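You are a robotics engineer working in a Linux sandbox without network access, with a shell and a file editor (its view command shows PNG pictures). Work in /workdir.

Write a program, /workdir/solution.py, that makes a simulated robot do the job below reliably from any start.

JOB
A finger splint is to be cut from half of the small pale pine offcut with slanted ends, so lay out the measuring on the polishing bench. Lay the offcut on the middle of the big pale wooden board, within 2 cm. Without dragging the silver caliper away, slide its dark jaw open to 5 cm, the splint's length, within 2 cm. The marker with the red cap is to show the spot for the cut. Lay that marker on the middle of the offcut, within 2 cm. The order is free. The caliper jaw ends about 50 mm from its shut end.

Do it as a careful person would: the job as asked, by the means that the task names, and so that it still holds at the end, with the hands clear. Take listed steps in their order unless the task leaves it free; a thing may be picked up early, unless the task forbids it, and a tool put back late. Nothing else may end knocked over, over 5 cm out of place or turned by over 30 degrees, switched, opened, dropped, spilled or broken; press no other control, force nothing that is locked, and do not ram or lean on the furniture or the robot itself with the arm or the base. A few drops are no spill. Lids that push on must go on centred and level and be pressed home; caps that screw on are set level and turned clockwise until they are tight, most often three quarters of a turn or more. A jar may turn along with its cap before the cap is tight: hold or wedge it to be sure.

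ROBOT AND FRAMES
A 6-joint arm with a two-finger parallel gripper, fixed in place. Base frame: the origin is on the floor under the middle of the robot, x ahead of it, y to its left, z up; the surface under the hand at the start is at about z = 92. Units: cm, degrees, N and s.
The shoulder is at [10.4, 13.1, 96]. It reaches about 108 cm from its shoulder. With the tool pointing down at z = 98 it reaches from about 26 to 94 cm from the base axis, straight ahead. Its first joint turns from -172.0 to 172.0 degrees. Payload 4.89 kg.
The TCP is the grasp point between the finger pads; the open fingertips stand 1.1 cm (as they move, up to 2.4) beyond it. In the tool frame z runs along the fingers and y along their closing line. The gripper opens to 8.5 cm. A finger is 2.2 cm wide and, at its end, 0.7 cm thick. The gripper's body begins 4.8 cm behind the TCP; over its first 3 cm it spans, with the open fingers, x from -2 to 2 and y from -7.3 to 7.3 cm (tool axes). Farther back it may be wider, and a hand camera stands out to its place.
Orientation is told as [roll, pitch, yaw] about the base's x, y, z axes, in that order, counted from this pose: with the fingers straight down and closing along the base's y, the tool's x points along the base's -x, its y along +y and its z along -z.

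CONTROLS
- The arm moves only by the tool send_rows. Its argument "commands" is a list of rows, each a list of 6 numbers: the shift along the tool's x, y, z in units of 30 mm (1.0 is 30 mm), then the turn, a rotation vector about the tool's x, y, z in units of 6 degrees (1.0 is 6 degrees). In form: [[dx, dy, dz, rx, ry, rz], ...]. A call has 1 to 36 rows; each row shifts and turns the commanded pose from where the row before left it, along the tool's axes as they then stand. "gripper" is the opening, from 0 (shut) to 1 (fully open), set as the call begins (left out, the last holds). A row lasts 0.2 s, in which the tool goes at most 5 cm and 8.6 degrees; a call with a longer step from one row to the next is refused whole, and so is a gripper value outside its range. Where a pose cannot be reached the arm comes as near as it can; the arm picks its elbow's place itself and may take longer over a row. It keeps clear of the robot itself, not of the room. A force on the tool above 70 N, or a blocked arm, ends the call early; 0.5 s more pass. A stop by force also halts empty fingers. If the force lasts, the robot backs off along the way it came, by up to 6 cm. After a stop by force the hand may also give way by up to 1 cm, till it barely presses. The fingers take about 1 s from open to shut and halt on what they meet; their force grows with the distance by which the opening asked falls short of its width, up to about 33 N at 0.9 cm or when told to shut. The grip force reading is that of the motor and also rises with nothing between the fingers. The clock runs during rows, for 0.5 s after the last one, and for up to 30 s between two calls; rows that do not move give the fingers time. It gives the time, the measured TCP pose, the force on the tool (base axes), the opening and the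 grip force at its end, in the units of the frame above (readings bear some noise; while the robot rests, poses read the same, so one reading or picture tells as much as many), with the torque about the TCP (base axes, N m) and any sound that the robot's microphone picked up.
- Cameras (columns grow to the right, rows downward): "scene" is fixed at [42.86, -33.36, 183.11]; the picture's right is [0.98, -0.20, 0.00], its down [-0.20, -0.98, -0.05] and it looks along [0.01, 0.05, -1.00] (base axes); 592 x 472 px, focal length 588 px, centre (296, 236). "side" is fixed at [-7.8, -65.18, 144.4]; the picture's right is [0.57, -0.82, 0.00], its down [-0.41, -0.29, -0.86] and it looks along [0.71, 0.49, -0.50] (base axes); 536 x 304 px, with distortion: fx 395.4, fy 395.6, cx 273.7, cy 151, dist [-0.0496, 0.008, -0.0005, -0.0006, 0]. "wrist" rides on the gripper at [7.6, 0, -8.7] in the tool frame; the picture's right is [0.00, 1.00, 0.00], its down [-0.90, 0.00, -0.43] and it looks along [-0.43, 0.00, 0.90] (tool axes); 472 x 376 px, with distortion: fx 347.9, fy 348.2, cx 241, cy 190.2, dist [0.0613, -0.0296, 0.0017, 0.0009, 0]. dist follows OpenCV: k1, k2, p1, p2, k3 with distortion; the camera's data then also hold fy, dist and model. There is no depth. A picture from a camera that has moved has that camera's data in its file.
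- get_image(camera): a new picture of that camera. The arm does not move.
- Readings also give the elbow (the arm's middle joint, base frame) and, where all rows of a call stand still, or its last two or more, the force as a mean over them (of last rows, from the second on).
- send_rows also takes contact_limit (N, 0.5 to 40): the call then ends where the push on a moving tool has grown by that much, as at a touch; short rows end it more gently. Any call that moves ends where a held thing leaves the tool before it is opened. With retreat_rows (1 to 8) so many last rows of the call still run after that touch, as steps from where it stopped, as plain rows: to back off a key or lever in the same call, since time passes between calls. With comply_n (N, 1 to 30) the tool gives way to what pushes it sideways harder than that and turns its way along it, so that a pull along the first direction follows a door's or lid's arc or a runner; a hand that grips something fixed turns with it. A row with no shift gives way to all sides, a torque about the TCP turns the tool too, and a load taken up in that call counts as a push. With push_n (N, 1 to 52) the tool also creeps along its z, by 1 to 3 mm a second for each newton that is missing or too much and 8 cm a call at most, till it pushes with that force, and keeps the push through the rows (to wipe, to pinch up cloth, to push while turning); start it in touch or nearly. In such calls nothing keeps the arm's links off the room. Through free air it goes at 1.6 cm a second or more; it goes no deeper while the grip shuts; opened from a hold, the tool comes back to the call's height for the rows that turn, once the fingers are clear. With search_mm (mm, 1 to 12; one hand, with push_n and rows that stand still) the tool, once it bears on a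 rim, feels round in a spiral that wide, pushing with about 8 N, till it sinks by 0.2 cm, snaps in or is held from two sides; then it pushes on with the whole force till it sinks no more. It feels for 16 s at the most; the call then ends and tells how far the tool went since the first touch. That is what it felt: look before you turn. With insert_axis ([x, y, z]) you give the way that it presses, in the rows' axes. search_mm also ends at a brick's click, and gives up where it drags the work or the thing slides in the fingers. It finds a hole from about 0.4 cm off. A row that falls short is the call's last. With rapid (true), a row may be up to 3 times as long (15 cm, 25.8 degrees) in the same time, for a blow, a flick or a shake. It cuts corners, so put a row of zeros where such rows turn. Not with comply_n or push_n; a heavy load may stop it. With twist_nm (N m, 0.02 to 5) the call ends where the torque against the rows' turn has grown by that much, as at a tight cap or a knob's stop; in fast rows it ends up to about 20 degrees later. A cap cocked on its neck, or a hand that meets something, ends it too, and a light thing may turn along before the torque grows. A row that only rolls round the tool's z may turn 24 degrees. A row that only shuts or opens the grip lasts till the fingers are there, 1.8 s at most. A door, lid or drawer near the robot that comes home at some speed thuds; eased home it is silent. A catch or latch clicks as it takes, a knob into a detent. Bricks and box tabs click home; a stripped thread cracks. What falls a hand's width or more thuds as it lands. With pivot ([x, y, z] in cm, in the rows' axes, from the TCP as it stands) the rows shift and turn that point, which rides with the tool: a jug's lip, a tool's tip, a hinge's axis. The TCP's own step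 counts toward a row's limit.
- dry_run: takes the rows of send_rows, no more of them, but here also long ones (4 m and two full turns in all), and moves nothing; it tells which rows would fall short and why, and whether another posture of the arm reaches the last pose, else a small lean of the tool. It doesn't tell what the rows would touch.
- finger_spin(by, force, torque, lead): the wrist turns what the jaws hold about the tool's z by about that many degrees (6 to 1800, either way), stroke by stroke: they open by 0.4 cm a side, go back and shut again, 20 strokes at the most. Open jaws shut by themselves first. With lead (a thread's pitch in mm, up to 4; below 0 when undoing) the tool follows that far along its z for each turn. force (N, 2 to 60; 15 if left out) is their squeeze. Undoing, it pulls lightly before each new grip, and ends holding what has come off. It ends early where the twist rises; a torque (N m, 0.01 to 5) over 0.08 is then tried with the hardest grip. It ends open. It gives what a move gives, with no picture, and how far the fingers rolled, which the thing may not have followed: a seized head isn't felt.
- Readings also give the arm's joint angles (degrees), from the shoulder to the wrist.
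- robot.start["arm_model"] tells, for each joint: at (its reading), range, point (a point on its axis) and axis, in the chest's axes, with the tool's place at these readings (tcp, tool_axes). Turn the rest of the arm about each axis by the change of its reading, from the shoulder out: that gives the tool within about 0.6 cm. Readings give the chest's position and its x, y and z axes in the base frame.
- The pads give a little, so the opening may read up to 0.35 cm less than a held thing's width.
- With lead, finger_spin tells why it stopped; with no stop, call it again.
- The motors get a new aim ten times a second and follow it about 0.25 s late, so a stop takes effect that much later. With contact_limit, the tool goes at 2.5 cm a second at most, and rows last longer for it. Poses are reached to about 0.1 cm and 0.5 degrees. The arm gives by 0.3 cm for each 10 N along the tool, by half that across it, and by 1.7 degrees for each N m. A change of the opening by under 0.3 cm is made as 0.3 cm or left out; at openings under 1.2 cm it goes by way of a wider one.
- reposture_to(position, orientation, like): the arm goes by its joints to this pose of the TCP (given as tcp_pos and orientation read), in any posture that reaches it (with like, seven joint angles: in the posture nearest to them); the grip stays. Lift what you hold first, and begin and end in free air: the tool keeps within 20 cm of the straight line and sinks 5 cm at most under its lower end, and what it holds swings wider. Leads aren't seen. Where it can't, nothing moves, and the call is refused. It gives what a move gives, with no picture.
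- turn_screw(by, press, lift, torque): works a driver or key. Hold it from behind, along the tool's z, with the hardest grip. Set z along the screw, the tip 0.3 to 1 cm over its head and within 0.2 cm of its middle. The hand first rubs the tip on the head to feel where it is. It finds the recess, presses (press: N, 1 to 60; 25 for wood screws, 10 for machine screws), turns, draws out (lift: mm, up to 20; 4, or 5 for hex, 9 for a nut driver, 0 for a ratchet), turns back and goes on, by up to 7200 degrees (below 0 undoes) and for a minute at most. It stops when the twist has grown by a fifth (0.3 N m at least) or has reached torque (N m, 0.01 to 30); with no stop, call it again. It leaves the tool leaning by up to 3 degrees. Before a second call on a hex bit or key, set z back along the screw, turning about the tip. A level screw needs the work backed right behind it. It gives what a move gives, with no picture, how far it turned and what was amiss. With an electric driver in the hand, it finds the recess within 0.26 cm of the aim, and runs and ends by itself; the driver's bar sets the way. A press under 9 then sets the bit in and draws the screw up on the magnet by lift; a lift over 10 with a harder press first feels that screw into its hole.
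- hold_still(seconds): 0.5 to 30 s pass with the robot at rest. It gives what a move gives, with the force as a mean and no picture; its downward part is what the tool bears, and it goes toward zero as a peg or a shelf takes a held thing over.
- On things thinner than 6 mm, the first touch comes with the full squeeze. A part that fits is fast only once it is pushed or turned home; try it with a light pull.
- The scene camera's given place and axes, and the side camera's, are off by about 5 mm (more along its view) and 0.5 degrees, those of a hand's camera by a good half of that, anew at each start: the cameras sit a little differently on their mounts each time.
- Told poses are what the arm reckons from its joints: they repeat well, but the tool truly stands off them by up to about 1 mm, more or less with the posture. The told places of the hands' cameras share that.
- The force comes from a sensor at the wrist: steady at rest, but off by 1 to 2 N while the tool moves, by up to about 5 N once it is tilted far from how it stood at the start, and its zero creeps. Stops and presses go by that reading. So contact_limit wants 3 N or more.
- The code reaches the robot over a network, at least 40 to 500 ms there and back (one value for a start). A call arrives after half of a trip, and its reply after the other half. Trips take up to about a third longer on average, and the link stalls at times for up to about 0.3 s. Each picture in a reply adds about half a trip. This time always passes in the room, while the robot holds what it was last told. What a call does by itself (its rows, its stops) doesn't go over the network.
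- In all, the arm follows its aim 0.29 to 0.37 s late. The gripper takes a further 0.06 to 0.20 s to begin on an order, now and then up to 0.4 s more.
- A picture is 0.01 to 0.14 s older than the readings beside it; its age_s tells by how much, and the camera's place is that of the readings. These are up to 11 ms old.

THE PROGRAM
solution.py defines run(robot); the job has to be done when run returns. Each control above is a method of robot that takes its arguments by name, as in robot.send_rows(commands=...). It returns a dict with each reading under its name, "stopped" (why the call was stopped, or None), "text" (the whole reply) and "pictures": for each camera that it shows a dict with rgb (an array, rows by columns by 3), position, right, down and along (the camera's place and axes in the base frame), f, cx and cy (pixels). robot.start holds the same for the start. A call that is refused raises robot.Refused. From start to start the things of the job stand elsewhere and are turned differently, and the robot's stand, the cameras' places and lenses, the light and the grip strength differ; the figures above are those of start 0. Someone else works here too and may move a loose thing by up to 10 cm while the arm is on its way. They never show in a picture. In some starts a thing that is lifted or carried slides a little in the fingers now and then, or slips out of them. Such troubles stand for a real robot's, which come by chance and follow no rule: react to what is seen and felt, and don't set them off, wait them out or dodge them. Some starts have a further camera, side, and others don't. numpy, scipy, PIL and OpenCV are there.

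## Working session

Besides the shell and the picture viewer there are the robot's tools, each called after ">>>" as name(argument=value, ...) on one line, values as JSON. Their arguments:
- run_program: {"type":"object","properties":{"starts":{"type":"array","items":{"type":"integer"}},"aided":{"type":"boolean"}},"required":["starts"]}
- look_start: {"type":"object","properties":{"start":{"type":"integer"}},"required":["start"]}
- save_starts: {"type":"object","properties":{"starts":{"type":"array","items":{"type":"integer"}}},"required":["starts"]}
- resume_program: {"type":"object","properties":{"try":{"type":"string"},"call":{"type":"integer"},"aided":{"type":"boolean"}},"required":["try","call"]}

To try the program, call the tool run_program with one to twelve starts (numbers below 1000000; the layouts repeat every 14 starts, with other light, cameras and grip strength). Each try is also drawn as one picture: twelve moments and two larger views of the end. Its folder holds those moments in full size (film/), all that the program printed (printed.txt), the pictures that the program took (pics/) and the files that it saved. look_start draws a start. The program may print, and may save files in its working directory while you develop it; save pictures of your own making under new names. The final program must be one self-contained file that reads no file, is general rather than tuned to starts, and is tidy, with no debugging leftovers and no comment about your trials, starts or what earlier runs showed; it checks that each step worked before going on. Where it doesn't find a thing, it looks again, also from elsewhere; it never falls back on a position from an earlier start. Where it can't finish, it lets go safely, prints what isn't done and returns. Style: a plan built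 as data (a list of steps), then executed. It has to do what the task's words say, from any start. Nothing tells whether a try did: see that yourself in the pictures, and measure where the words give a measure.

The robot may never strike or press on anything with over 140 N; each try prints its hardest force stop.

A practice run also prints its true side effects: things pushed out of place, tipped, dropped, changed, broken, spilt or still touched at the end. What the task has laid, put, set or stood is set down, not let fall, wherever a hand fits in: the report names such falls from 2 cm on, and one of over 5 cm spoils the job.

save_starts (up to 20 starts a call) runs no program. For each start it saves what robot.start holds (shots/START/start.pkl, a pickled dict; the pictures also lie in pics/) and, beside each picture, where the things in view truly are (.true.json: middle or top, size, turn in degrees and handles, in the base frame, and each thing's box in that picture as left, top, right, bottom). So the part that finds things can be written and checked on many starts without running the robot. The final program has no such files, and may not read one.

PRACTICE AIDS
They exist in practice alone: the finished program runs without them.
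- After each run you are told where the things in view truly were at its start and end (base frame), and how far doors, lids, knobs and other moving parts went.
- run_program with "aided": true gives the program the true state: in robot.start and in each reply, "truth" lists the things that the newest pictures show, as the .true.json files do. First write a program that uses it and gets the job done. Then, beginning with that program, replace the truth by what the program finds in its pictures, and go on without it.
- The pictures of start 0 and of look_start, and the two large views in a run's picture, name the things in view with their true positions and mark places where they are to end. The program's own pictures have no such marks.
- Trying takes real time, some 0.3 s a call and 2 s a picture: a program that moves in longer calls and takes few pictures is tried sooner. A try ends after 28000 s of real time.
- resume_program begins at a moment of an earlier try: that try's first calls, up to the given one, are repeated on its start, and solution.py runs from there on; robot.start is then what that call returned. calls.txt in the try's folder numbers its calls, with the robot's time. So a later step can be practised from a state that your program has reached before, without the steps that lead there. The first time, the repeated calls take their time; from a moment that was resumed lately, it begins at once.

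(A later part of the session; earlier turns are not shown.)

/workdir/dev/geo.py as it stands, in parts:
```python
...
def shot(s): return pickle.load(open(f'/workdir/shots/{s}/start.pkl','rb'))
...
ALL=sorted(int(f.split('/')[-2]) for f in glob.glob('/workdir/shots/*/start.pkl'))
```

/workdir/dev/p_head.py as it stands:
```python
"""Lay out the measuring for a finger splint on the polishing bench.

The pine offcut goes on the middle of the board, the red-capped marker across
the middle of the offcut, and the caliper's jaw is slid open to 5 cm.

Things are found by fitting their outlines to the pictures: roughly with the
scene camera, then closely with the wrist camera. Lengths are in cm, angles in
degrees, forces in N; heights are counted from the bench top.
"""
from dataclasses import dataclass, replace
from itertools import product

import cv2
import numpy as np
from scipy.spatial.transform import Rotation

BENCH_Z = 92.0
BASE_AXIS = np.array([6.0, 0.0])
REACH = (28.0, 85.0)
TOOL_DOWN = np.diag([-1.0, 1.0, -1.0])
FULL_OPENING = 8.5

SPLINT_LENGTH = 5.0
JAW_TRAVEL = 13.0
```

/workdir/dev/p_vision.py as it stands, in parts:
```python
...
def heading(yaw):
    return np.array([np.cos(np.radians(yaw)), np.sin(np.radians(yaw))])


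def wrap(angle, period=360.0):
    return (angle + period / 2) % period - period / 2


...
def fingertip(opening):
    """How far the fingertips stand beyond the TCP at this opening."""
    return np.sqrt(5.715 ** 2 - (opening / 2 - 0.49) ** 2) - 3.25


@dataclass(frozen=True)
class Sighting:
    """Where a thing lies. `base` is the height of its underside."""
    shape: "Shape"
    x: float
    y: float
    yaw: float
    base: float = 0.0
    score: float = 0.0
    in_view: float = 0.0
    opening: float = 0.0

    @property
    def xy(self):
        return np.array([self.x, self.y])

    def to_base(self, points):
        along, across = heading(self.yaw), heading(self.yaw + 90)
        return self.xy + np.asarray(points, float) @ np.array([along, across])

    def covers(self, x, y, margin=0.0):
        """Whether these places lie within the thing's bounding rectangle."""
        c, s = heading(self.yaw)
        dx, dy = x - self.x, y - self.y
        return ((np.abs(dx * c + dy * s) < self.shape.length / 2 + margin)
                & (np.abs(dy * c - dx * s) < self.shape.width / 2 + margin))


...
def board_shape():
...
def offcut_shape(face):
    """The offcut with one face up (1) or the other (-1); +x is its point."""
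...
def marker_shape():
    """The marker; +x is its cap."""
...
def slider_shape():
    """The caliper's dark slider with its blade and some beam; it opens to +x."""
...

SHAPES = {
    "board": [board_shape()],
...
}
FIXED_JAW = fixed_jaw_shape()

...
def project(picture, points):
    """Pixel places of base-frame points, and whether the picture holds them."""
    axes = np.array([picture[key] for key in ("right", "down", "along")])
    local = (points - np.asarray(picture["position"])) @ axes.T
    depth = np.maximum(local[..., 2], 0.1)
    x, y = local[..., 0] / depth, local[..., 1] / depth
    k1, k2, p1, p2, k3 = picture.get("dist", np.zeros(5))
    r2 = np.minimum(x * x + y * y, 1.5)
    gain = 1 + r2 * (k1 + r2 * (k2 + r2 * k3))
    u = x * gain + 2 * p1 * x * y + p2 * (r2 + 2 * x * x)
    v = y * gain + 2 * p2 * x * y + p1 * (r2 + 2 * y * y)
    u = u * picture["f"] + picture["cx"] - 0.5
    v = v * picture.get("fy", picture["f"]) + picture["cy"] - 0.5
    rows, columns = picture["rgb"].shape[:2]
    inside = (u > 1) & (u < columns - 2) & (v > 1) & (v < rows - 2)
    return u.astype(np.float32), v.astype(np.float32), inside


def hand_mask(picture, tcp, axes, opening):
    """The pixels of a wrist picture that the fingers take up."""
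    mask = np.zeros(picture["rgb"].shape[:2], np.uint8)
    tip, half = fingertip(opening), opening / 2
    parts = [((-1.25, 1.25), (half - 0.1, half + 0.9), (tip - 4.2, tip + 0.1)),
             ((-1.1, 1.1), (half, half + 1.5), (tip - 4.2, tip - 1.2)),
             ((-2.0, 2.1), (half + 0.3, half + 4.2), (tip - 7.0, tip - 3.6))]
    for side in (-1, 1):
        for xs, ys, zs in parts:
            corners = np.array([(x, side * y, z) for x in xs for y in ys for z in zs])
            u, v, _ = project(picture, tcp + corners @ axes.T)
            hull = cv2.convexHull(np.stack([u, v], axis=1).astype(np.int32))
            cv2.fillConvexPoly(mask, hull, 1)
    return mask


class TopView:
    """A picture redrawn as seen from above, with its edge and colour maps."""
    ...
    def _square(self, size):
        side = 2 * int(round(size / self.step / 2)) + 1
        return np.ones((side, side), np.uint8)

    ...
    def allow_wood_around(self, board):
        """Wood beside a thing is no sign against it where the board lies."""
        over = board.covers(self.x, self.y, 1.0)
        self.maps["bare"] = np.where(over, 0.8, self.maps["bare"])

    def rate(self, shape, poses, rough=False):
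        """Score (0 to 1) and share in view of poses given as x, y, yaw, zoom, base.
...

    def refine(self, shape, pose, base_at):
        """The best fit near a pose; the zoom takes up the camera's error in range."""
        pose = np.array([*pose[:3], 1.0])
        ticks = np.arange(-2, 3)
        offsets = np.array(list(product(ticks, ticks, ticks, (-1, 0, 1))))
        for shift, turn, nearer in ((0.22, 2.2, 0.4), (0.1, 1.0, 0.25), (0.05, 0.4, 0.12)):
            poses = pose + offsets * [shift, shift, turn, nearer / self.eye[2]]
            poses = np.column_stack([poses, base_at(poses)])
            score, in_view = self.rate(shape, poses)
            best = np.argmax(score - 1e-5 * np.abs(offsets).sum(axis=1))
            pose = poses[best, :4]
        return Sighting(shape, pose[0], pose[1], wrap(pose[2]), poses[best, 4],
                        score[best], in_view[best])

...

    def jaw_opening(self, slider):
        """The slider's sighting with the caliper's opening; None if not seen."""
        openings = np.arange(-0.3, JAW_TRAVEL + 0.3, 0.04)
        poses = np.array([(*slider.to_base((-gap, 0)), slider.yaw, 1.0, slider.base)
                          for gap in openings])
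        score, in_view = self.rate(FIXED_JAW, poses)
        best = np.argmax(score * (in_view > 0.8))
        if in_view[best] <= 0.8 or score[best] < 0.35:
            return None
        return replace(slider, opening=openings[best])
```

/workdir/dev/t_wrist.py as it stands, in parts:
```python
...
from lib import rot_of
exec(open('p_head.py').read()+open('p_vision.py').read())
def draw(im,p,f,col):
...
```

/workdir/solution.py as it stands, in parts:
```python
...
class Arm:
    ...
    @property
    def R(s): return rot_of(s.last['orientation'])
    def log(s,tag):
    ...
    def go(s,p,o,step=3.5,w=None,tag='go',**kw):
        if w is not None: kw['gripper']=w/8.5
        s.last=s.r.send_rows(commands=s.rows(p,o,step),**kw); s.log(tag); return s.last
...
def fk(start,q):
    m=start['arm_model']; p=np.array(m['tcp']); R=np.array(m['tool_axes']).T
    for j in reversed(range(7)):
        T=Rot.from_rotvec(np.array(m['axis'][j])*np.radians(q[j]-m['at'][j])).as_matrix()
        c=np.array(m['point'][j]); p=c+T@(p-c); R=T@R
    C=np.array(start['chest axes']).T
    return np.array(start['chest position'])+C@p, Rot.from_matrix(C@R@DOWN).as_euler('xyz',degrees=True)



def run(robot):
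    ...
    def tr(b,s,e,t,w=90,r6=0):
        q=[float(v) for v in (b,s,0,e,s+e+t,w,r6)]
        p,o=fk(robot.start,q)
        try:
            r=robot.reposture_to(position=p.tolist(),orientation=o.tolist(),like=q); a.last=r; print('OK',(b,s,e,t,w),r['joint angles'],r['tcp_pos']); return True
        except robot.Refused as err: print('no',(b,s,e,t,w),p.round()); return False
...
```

```bash
cd /workdir/dev; python3 - <<'E'
s=open('p_vision.py').read()
a=s.index('    def refine(self'); b=s.index('    def jaw_opening')
s=s[:a]+'''    def _climb(self, shape, pose, base_at, shift, turn, nearer=0.0):
        """The best pose on a small grid; the zoom takes up the camera's error in range."""
        ticks = np.arange(-2, 3)
        offsets = np.array(list(product(ticks, ticks, ticks, (-1, 0, 1) if nearer else (0,))))
        poses = pose[:4] + offsets * [shift, shift, turn, nearer / self.eye[2]]
        poses = np.column_stack([poses, base_at(poses)])
        score, in_view = self.rate(shape, poses)
        best = np.argmax(score - 1e-5 * np.abs(offsets).sum(axis=1))
        return score[best], in_view[best], poses[best]

    def refine(self, shape, pose, base_at):
        for grid in ((0.16, 1.6, 0.4), (0.09, 0.9, 0.25), (0.05, 0.4, 0.12)):
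            score, in_view, pose = self._climb(shape, pose, base_at, *grid)
        return Sighting(shape, pose[0], pose[1], wrap(pose[2]), pose[4], score, in_view)

    def _rough_fits(self, shape, base_at, allowed, yaws):
        """Up to 30 promising poses that differ from one another."""
        stride = max(1, int(round(0.42 / self.step)))
        seeds = cv2.dilate(self.maps[shape.seed].astype(np.float32), self._square(0.8))
        seeds = ((seeds > 0.5) & self.seen)[::stride, ::stride]
        seed_x, seed_y = self.x[::stride, ::stride][seeds], self.y[::stride, ::stride][seeds]
        ranked = []
        for yaw in yaws:
            dx, dy = heading(yaw) * shape.seed_x
            poses = np.column_stack(np.broadcast_arrays(seed_x - dx, seed_y - dy, yaw, 1.0))
            poses = poses[allowed(poses[:, 0], poses[:, 1])]
            if len(poses):
                score = self.rate(shape, np.column_stack([poses, base_at(poses)]), rough=True)[0]
                ranked += [(score[i], *poses[i]) for i in np.argsort(-score)[:30]]
        ranked = np.array(sorted(ranked, reverse=True)).reshape(-1, 5)[:, 1:]
        fits = []
        while len(ranked) and len(fits) < 30:
            fits.append(ranked[0])
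            apart = np.abs(ranked - ranked[0])
            ranked = ranked[(apart[:, :2].max(axis=1) > 0.6) | (np.abs(wrap(apart[:, 2])) > 7)]
        return fits

    def find(self, shapes, base_at, allowed, yaws=np.arange(0, 360, 5.0)):
        """The best fit of any of the shapes with its middle where allowed."""
        fits = [(self._climb(shape, pose, base_at, 0.2, 2.0), shape) for shape in shapes
                for pose in self._rough_fits(shape, base_at, allowed, yaws)]
        fits.sort(key=lambda fit: -fit[0][0])
        fits = [self.refine(shape, climbed[2], base_at) for climbed, shape in fits[:6]]
        return max(fits, key=lambda fit: fit.score, default=None)

'''+s[b:]
s=s.replace('''             ((-2.0, 2.1), (half + 0.3, half + 4.2), (tip - 7.0, tip - 3.6))]''','''             ((-1.5, 1.5), (half + 0.3, half + 4.2), (tip - 7.0, tip - 4.0))]''')
a=s.index('SHAPES = {'); b=s.index('FIXED_JAW =')
s=s[:a]+'''@dataclass(frozen=True)
class Kind:
    """How a thing is looked at and held."""
    shapes: tuple
    sure_score: float
    hand_turn: float            # the hand's yaw less the thing's
    view_height: float
    grip_width: float = 0.0
    grip_height: float = 0.0    # of the TCP over the thing's underside


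KINDS = {
    "board": Kind((board_shape(),), 0.62, 90.0, 16.0),
    "offcut": Kind((offcut_shape(1), offcut_shape(-1)), 0.62, 0.0, 14.0, 3.4, 2.8),
    "marker": Kind((marker_shape(),), 0.62, 180.0, 14.0, 1.25, 2.6),
    "caliper": Kind((slider_shape(),), 0.6, 180.0, 16.0, 3.0, 2.9),
}
'''+s[b:]
s=s.replace('score[best] < 0.35','score[best] < 0.25')
open('p_vision.py','w').write(s)
E
cat > p_motion.py <<'E'


# --------------------------------------------------------------------- arm

class Trouble(Exception):
    """Something did not go as meant; the step may be tried again."""


def tool_axes(orientation):
    return Rotation.from_euler("xyz", orientation, degrees=True).as_matrix() @ TOOL_DOWN


def within_reach(x, y):
    radius = np.hypot(x - BASE_AXIS[0], y - BASE_AXIS[1])
    return (radius > REACH[0]) & (radius < REACH[1]) & (x > REACH[0])


class Arm:
    """Straight moves of the hand, with the fingers pointing down."""

    def __init__(self, robot):
        self.robot, self.state = robot, robot.start

    @property
    def xy(self):
        return np.array(self.state["tcp_pos"][:2])

    @property
    def height(self):
        return self.state["tcp_pos"][2] - BENCH_Z

    @property
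    def opening(self):
        return self.state["width"]

    @property
    def yaw(self):
        """The hand's yaw, counted on past half a turn as far as the wrist is wound."""
        joints = self.state["joint angles"]
        wound = joints[0] - joints[-1]
        return wound + wrap(self.state["orientation"][2] - wound)

    @staticmethod
    def easy_yaw(xy, yaw):
        """This yaw, or the opposite one where the wrist would come near its limit."""
        dx, dy = xy - BASE_AXIS
        neutral = np.degrees(np.arctan2(dy, dx)) - 15
        turn = wrap(yaw - neutral)
        return neutral + (turn if abs(turn) < 140 else wrap(turn, 180))

    def move(self, xy=None, height=None, yaw=None, opening=None, step=3.5, **limits):
        """Go there in rows of `step` cm; tells whether the move was stopped early."""
        start = np.array([*self.state["tcp_pos"], *self.state["orientation"][:2], self.yaw])
        goal = np.array([*(self.xy if xy is None else xy),
                         BENCH_Z + (self.height if height is None else height),
                         0.0, 0.0, self.yaw if yaw is None else yaw])
        count = max(np.linalg.norm((goal - start)[:3]) / step, np.abs(goal - start)[3:].max() / 8)
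        poses = np.linspace(start, goal, min(int(count) + 1, 35) + 1)
        rows = []
        for here, there in zip(poses, [*poses[1:], goal]):
            axes = tool_axes(here[3:])
            turn = Rotation.from_matrix(axes.T @ tool_axes(there[3:])).as_rotvec(degrees=True)
            rows.append(np.concatenate([axes.T @ (there - here)[:3] / 3, turn / 6]).tolist())
        if opening is not None:
            limits["gripper"] = min(opening / FULL_OPENING, 1.0)
        self.state = self.robot.send_rows(commands=rows, **limits)
        return bool(self.state["stopped"])

    def set_opening(self, opening):
        self.state = self.robot.send_rows(commands=[[0.0] * 6],
                                          gripper=min(opening / FULL_OPENING, 1.0))

    def travel(self, xy, height, yaw):
        """Bring the empty hand there over everything on the bench, and open it."""
        if self.height < CLEAR_HEIGHT - 0.5:
            self.move(height=CLEAR_HEIGHT)
        stopped = self.move(xy, height, yaw, opening=FULL_OPENING)
        if stopped or np.linalg.norm(self.xy - xy) > 1.0:
            raise Trouble("the hand did not get to where it was sent")

    def elbow_is_up(self):
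        return self.state["elbow"][2] > self.state["chest position"][2] + 15

    def unfold(self):
        """Take up the elbow-up posture, from which the bench can be reached."""
        if not self.elbow_is_up():
            self.state = self.robot.reposture_to(
                position=list(self.state["tcp_pos"]), orientation=[0.0, 0.0, 0.0],
                like=[-45.0, 5.0, 0.0, 90.0, 90.0, 90.0, -45.0])


# ----------------------------------------------------------------- looking

class Eyes:
    """Finds the things and keeps the latest sighting of each."""

    def __init__(self, robot, arm):
        self.robot, self.arm, self.known = robot, arm, {}
        view = self.scene_view(robot.start["pictures"]["scene"])
        for name in KINDS:
            thing = self.sight(view, name, within_reach)
            if thing and thing.score >= KINDS[name].sure_score:
                self.known[name] = thing

    def scene_view(self, picture=None):
        picture = picture or self.robot.get_image(camera="scene")["pictures"]["scene"]
        eye, along = np.asarray(picture["position"]), np.asarray(picture["along"])
        return TopView(picture, (eye + along * (BENCH_Z - eye[2]) / along[2])[:2], 48, 0.16)

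    def wrist_view(self, half=21.0, step=0.08, ahead=0.0):
        picture = self.robot.get_image(camera="wrist")["pictures"]["wrist"]
        state = self.arm.state
        hidden = hand_mask(picture, np.array(state["tcp_pos"]),
                           tool_axes(state["orientation"]), state["width"])
        return TopView(picture, self.arm.xy + heading(self.arm.yaw) * ahead, half, step, hidden)

    def level_under(self, name, x, y):
        """The height of what a thing with its middle here would lie on."""
        level = np.zeros(np.shape(x))
        for support in SUPPORTS.get(name, ()):
            if support in self.known:
                under = self.known[support]
                level = np.where(under.covers(x, y), under.top, level)
        return level

    def sight(self, view, name, allowed):
        if name == "offcut" and "board" in self.known:
            view.allow_wood_around(self.known["board"])
        return view.find(KINDS[name].shapes,
                         lambda poses: self.level_under(name, poses[:, 0], poses[:, 1]), allowed)

    def glance(self, name, radius):
        """The thing near the hand in a new wrist picture; None if it is not there."""
        view = self.wrist_view()
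        x0, y0 = self.arm.xy
        thing = self.sight(view, name, lambda x, y: np.hypot(x - x0, y - y0) < radius)
        if thing is None or thing.score < KINDS[name].sure_score - 0.3 * (1 - thing.in_view):
            return None
        return view.jaw_opening(thing) if name == "caliper" else thing

    def hand_yaw(self, name, thing):
        yaw = thing.yaw + KINDS[name].hand_turn
        if name == "board":
            yaw = self.arm.yaw + wrap(yaw - self.arm.yaw, 180)
        return self.arm.easy_yaw(thing.xy, yaw)

    def look_closely(self, name, guess, extra_height):
        """Hover over a guess and follow the thing till it lies under the hand."""
        for _ in range(4):
            self.arm.travel(guess.xy, guess.base + KINDS[name].view_height + extra_height,
                            self.hand_yaw(name, guess))
            thing = self.glance(name, 13.0)
            if thing is None or not within_reach(thing.x, thing.y):
                return None
            if (np.linalg.norm(thing.xy - guess.xy) < 2.0 and thing.in_view > 0.85
                    and abs(wrap(thing.yaw - guess.yaw, 180)) < 15):
                return thing
            guess = thing
        return None

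    def guesses(self, name):
        """Where the thing may be: as last seen, then as seen from other places."""
        if name in self.known:
            yield self.known[name]
        for azimuth in SURVEY_AZIMUTHS:
            self.arm.travel(BASE_AXIS + heading(azimuth) * SURVEY_RADIUS, SURVEY_HEIGHT, azimuth)
            views = self.scene_view(), self.wrist_view(36.0, 0.12, ahead=16.0)
            fits = filter(None, (self.sight(view, name, within_reach) for view in views))
            for fit in sorted(fits, key=lambda fit: -fit.score):
                if fit.score >= KINDS[name].sure_score:
                    yield fit

    def locate(self, name):
        """Find the thing afresh; the hand ends hovering over it."""
        for guess in self.guesses(name):
            for extra_height in (0.0, 7.0):
                thing = self.look_closely(name, guess, extra_height)
                if thing:
                    self.known[name] = thing
                    return thing
        self.known.pop(name, None)
        raise Trouble(f"the {name} is not to be seen")

    def in_hand(self, name, expected):
        """Where the held thing is now, which may have slid; None if it does not show."""
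        return self.wrist_view().find(
            [expected.shape], lambda poses: np.full(len(poses), expected.base),
            lambda x, y: np.hypot(x - expected.x, y - expected.y) < 4.5,
            expected.yaw + np.arange(-15, 16, 5.0))


# ---------------------------------------------------------------- handling

class Worker:
    """Takes hold of things, carries them and sets them down."""

    def __init__(self, robot):
        self.arm = Arm(robot)
        self.eyes = Eyes(robot, self.arm)
        self.holding = None
        self.taken_from = {}

    def take_hold(self, name):
        """Grip the thing that was just located; returns its last sighting."""
        arm, kind, thing = self.arm, KINDS[name], self.eyes.known[name]
        yaw = self.eyes.hand_yaw(name, thing)
        arm.move(thing.xy, thing.base + LAST_LOOK_HEIGHT, yaw)
        again = self.eyes.glance(name, 3.0)
        if again is None or np.linalg.norm(again.xy - thing.xy) > 0.8:
            raise Trouble(f"the {name} is no longer where it was")
        height = thing.base + kind.grip_height
        arm.move(thing.xy, height + 3.5, yaw, opening=kind.grip_width + 1.8)
        arm.set_opening(kind.grip_width + 1.8)
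        if arm.move(thing.xy, height, yaw, step=0.4, contact_limit=4.0):
            if arm.height > height + 0.5:
                raise Trouble(f"a finger met something beside the {name}")
            arm.move(height=arm.height + 0.2)
        self.holding = name
        arm.set_opening(0.0)
        self.check_grip()
        return thing

    def check_grip(self):
        name = self.holding
        if abs(self.arm.opening - KINDS[name].grip_width) > 0.45:
            raise Trouble(f"the {name} is not between the fingers")

    def shift(self, *goal, **options):
        """Move with the held thing, and make sure that it came along."""
        stopped = self.arm.move(*goal, **options)
        if stopped:
            self.arm.set_opening(0.0)
        self.check_grip()
        return stopped

    def carry(self, name, xy, yaw, level):
        """Lay the thing that was just located with its middle at xy, on that level."""
        arm = self.arm
        thing = self.take_hold(name)
        self.taken_from.setdefault(name, thing)
        hang = arm.height - thing.base
        tops = [self.eyes.known[under].top for under in SUPPORTS[name] if under in self.eyes.known]
        carry_level = max(level, thing.base, *tops) + 0.8
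        offset = np.zeros(2)
        hand_yaw = arm.easy_yaw(xy, arm.yaw + wrap(yaw - thing.yaw, 180))
        facing = thing.yaw - arm.yaw
        try:
            self.shift(height=carry_level + hang, step=1.0)
            if self.shift(xy, carry_level + hang, hand_yaw, step=1.5):
                raise Trouble(f"the {name} was stopped on its way")
            expected = replace(thing, x=arm.xy[0], y=arm.xy[1], yaw=arm.yaw + facing, base=carry_level)
            held = self.eyes.in_hand(name, expected)
            if held and held.score > 0.55:
                offset = held.xy - arm.xy
            if np.linalg.norm(offset) > 0.7:
                self.shift(xy - offset, carry_level + hang, hand_yaw, step=1.0)
            self.set_down(level + hang)
        finally:
            self.eyes.known[name] = replace(thing, x=arm.xy[0], y=arm.xy[1], yaw=arm.yaw + facing,
                                            base=float(self.eyes.level_under(name, *arm.xy)))

    def set_down(self, height):
        """Lower the held thing till it bears on something, then let go."""
        if not self.shift(height=height - 0.5, step=0.15, contact_limit=3.0):
            raise Trouble(f"nothing was felt under the {self.holding}")
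        self.release()

    def release(self):
        self.arm.set_opening(self.arm.opening + 1.6)
        self.holding = None
        self.arm.move(height=CLEAR_HEIGHT + 2.0)

    def let_go(self):
        """Put down whatever the hand still holds and get clear of the bench."""
        if self.holding in SUPPORTS and self.arm.opening > 0.5:
            self.arm.move(height=fingertip(0.0), step=0.2, contact_limit=3.0)
        if self.holding and self.arm.opening > 0.5:
            self.release()
        self.holding = None
        if self.arm.height < CLEAR_HEIGHT:
            self.arm.move(height=CLEAR_HEIGHT)


# -------------------------------------------------------------------- plan

@dataclass(frozen=True)
class Lay:
    """Lay a thing on the middle of another, as it lies or across that one."""
    thing: str
    on: str
    across: bool = False

    def __str__(self):
        return f"lay the {self.thing} on the middle of the {self.on}"

    def is_done(self, worker):
        target = worker.eyes.locate(self.on)
        thing = worker.eyes.locate(self.thing)
        return np.linalg.norm(thing.xy - target.xy) < LAY_TOLERANCE

    def attempt(self, worker):
        known = worker.eyes.known
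        target, thing = known[self.on], known[self.thing]
        for other, home in worker.taken_from.items():
            if self.thing in SUPPORTS[other] and known.get(other, home).base > 0:
                worker.eyes.locate(other)
                worker.carry(other, home.xy, home.yaw, home.base)
                return
        worker.carry(self.thing, target.xy, target.yaw + 90 if self.across else thing.yaw, target.top)


@dataclass(frozen=True)
class SlideJaw:
    """Slide the caliper's jaw to an opening, pressing its frame onto the bench."""
    opening: float

    def __str__(self):
        return f"slide the caliper's jaw open to {self.opening:g} cm"

    def is_done(self, worker):
        return abs(worker.eyes.locate("caliper").opening - self.opening) < JAW_TOLERANCE

    def attempt(self, worker):
        slider = worker.take_hold("caliper")
        stroke = np.clip(self.opening - slider.opening, -LONGEST_STROKE, LONGEST_STROKE)
        goal = heading(slider.yaw) * stroke
        worker.shift(worker.arm.xy + goal, step=0.25, push_n=6.0)
        worker.eyes.known["caliper"] = replace(slider, x=slider.x + goal[0], y=slider.y + goal[1])
        worker.release()


PLAN = [
    Lay("offcut", on="board"),
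    Lay("marker", on="offcut", across=True),
    SlideJaw(SPLINT_LENGTH),
]


def carry_out(step, worker):
    """Work at a step till a look shows it done. Returns (done, whether it was so at once)."""
    for attempt in range(ATTEMPTS + 1):
        try:
            if step.is_done(worker):
                return True, attempt == 0
            if attempt < ATTEMPTS:
                step.attempt(worker)
        except Trouble as trouble:
            print(f"{step}: {trouble}")
            worker.let_go()
    return False, False


def run(robot):
    worker = Worker(robot)
    undone = PLAN
    try:
        worker.arm.unfold()
        for _ in range(ROUNDS):
            outcomes = [carry_out(step, worker) for step in PLAN]
            undone = [step for step, (done, _) in zip(PLAN, outcomes) if not done]
            if all(at_once for _, at_once in outcomes):
                break
        worker.let_go()
    except robot.Refused as refusal:
        print(f"The robot refused a move: {refusal}")
    for step in undone:
        print(f"Not done: {step}.")
    if not undone:
        print("The measuring is laid out.")
E
python3 - <<'E'
h=open('/workdir/dev/p_head.py').read()
h=h[:h.index('SPLINT_LENGTH')]+'''CLEAR_HEIGHT = 13.0
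LAST_LOOK_HEIGHT = 10.0
SURVEY_AZIMUTHS = (-40.0, -15.0, -65.0)
SURVEY_RADIUS = 36.0
SURVEY_HEIGHT = 28.0

SPLINT_LENGTH = 5.0
JAW_TRAVEL = 13.0
LONGEST_STROKE = 3.0
JAW_TOLERANCE = 0.6
LAY_TOLERANCE = 1.1
ATTEMPTS = 6
ROUNDS = 3

# What each carried thing may lie on, from the bottom up.
SUPPORTS = {"offcut": ("board",), "marker": ("board", "offcut")}
'''
open('/workdir/dev/p_head.py','w').write(h)
s=open('/workdir/dev/p_vision.py').read()
s=s.replace('''    def to_base(self''','''    @property
    def top(self):
        return self.base + self.shape.height

    def to_base(self''')
open('/workdir/dev/p_vision.py','w').write(s)
E
cat > p_dev.py <<'E'


# ===== DEV ONLY =====
import pickle as _pk
_run=run
_NM={'bare maple board':'board','split pine offcut':'offcut','marker':'marker','caliper jaw':'caliper'}
class _R:
    def __init__(s,r):
        s.r=r; s.start=r.start; s.Refused=r.Refused; s.state=r.start; s.n=0; s.T={}; s.note(r.start,True)
    def note(s,rep,quiet=False):
        for t in rep.get('truth') or []:
            n=_NM.get(t['name'])
            if n=='marker':
                if 'marker' not in s.T:
                    if abs(abs(t['yaw'])-177)>3: continue
                elif abs(t['yaw']+167)<1.5 or np.linalg.norm(np.array(t['centre'][:2])-s.T['marker']['centre'][:2])>16.5 or t['centre'][0]-s.T.get('board',{'centre':[99]})['centre'][0]>8: continue
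            if n:
                if n in s.T and np.linalg.norm(np.array(t['centre'])-s.T[n]['centre'])>.25: print('      TRUE',n,s.T[n]['centre'],'->',t['centre'],t.get('yaw'),t.get('tilt'),t.get('now'))
                s.T[n]=t
    def __getattr__(s,k):
        f=getattr(s.r,k)
        def g(**kw):
            rep=f(**kw)
            if k=='get_image':
                s.n+=1; s.note(rep)
                _pk.dump(dict(pictures=rep['pictures'],truth=rep.get('truth'),T=dict(s.T),state={a:b for a,b in s.state.items() if a not in('pictures','truth')}),open(f'v{s.n:03d}_{kw["camera"]}.pkl','wb'))
            else:
                s.state=rep
                print(f'   t{rep["time_s"]:.1f}',k[:4],len(kw.get('commands',[])),{a:round(b,2) for a,b in kw.items() if isinstance(b,float)},rep['tcp_pos'],rep['orientation'][2],'F',rep['ft_force'],'w',rep['width'],rep['stopped'] or '')
            return rep
        return g
def run(robot):
    R=_R(robot)
    def wrapm(m):
        f=getattr(Eyes,m)
        def g(self,*a,**k):
            t=f(self,*a,**k); name=[x for x in a if isinstance(x,str)][0]
            T=R.T.get(name); e=''
            if t and T: e='err %.2f %.2f'%tuple(t.xy-T['centre'][:2])
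            print(f'  v{R.n:03d} {m} {name}',t and f'({t.x:.2f},{t.y:.2f}) yaw {t.yaw:.1f} b{t.base:.1f} s{t.score:.2f} v{t.in_view:.2f}',e)
            return t
        setattr(Eyes,m,g)
    if not hasattr(Eyes,'_w'):
        Eyes._w=1
        wrapm('sight'); wrapm('in_hand')
        fj=TopView.jaw_opening
        def gj(self,sl):
            t=fj(self,sl); print('  jaw',t and round(t.opening,2),R.T.get('caliper',{}).get('now')); return t
        TopView.jaw_opening=gj
    _run(R)
E
cat > build.sh <<'E'
#!/bin/bash
cd /workdir/dev
cat p_head.py p_vision.py p_motion.py > ../solution.py
[ "$1" = dev ] && cat p_dev.py >> ../solution.py
python3 -c "import ast;ast.parse(open('/workdir/solution.py').read())"; wc -l ../solution.py
E
chmod +x build.sh; ./build.sh dev; python3 -c "
from geo import *
print([k for k in shot(0)]); print(shot(0)['elbow'],shot(11)['elbow'],min(shot(s)['elbow'][2] for s in ALL if s!=11))"
```

```text
831 ../solution.py
['stopped', 'text', 'time_s', 'tcp_pos', 'orientation', 'ft_force', 'moment', 'width', 'grasp_force', 'joint angles', 'elbow', 'chest position', 'chest axes', 'pictures', 'arm_model']
[8.89, -0.19, 138.4] [26.09, -37.2, 100.11] 131.1
```

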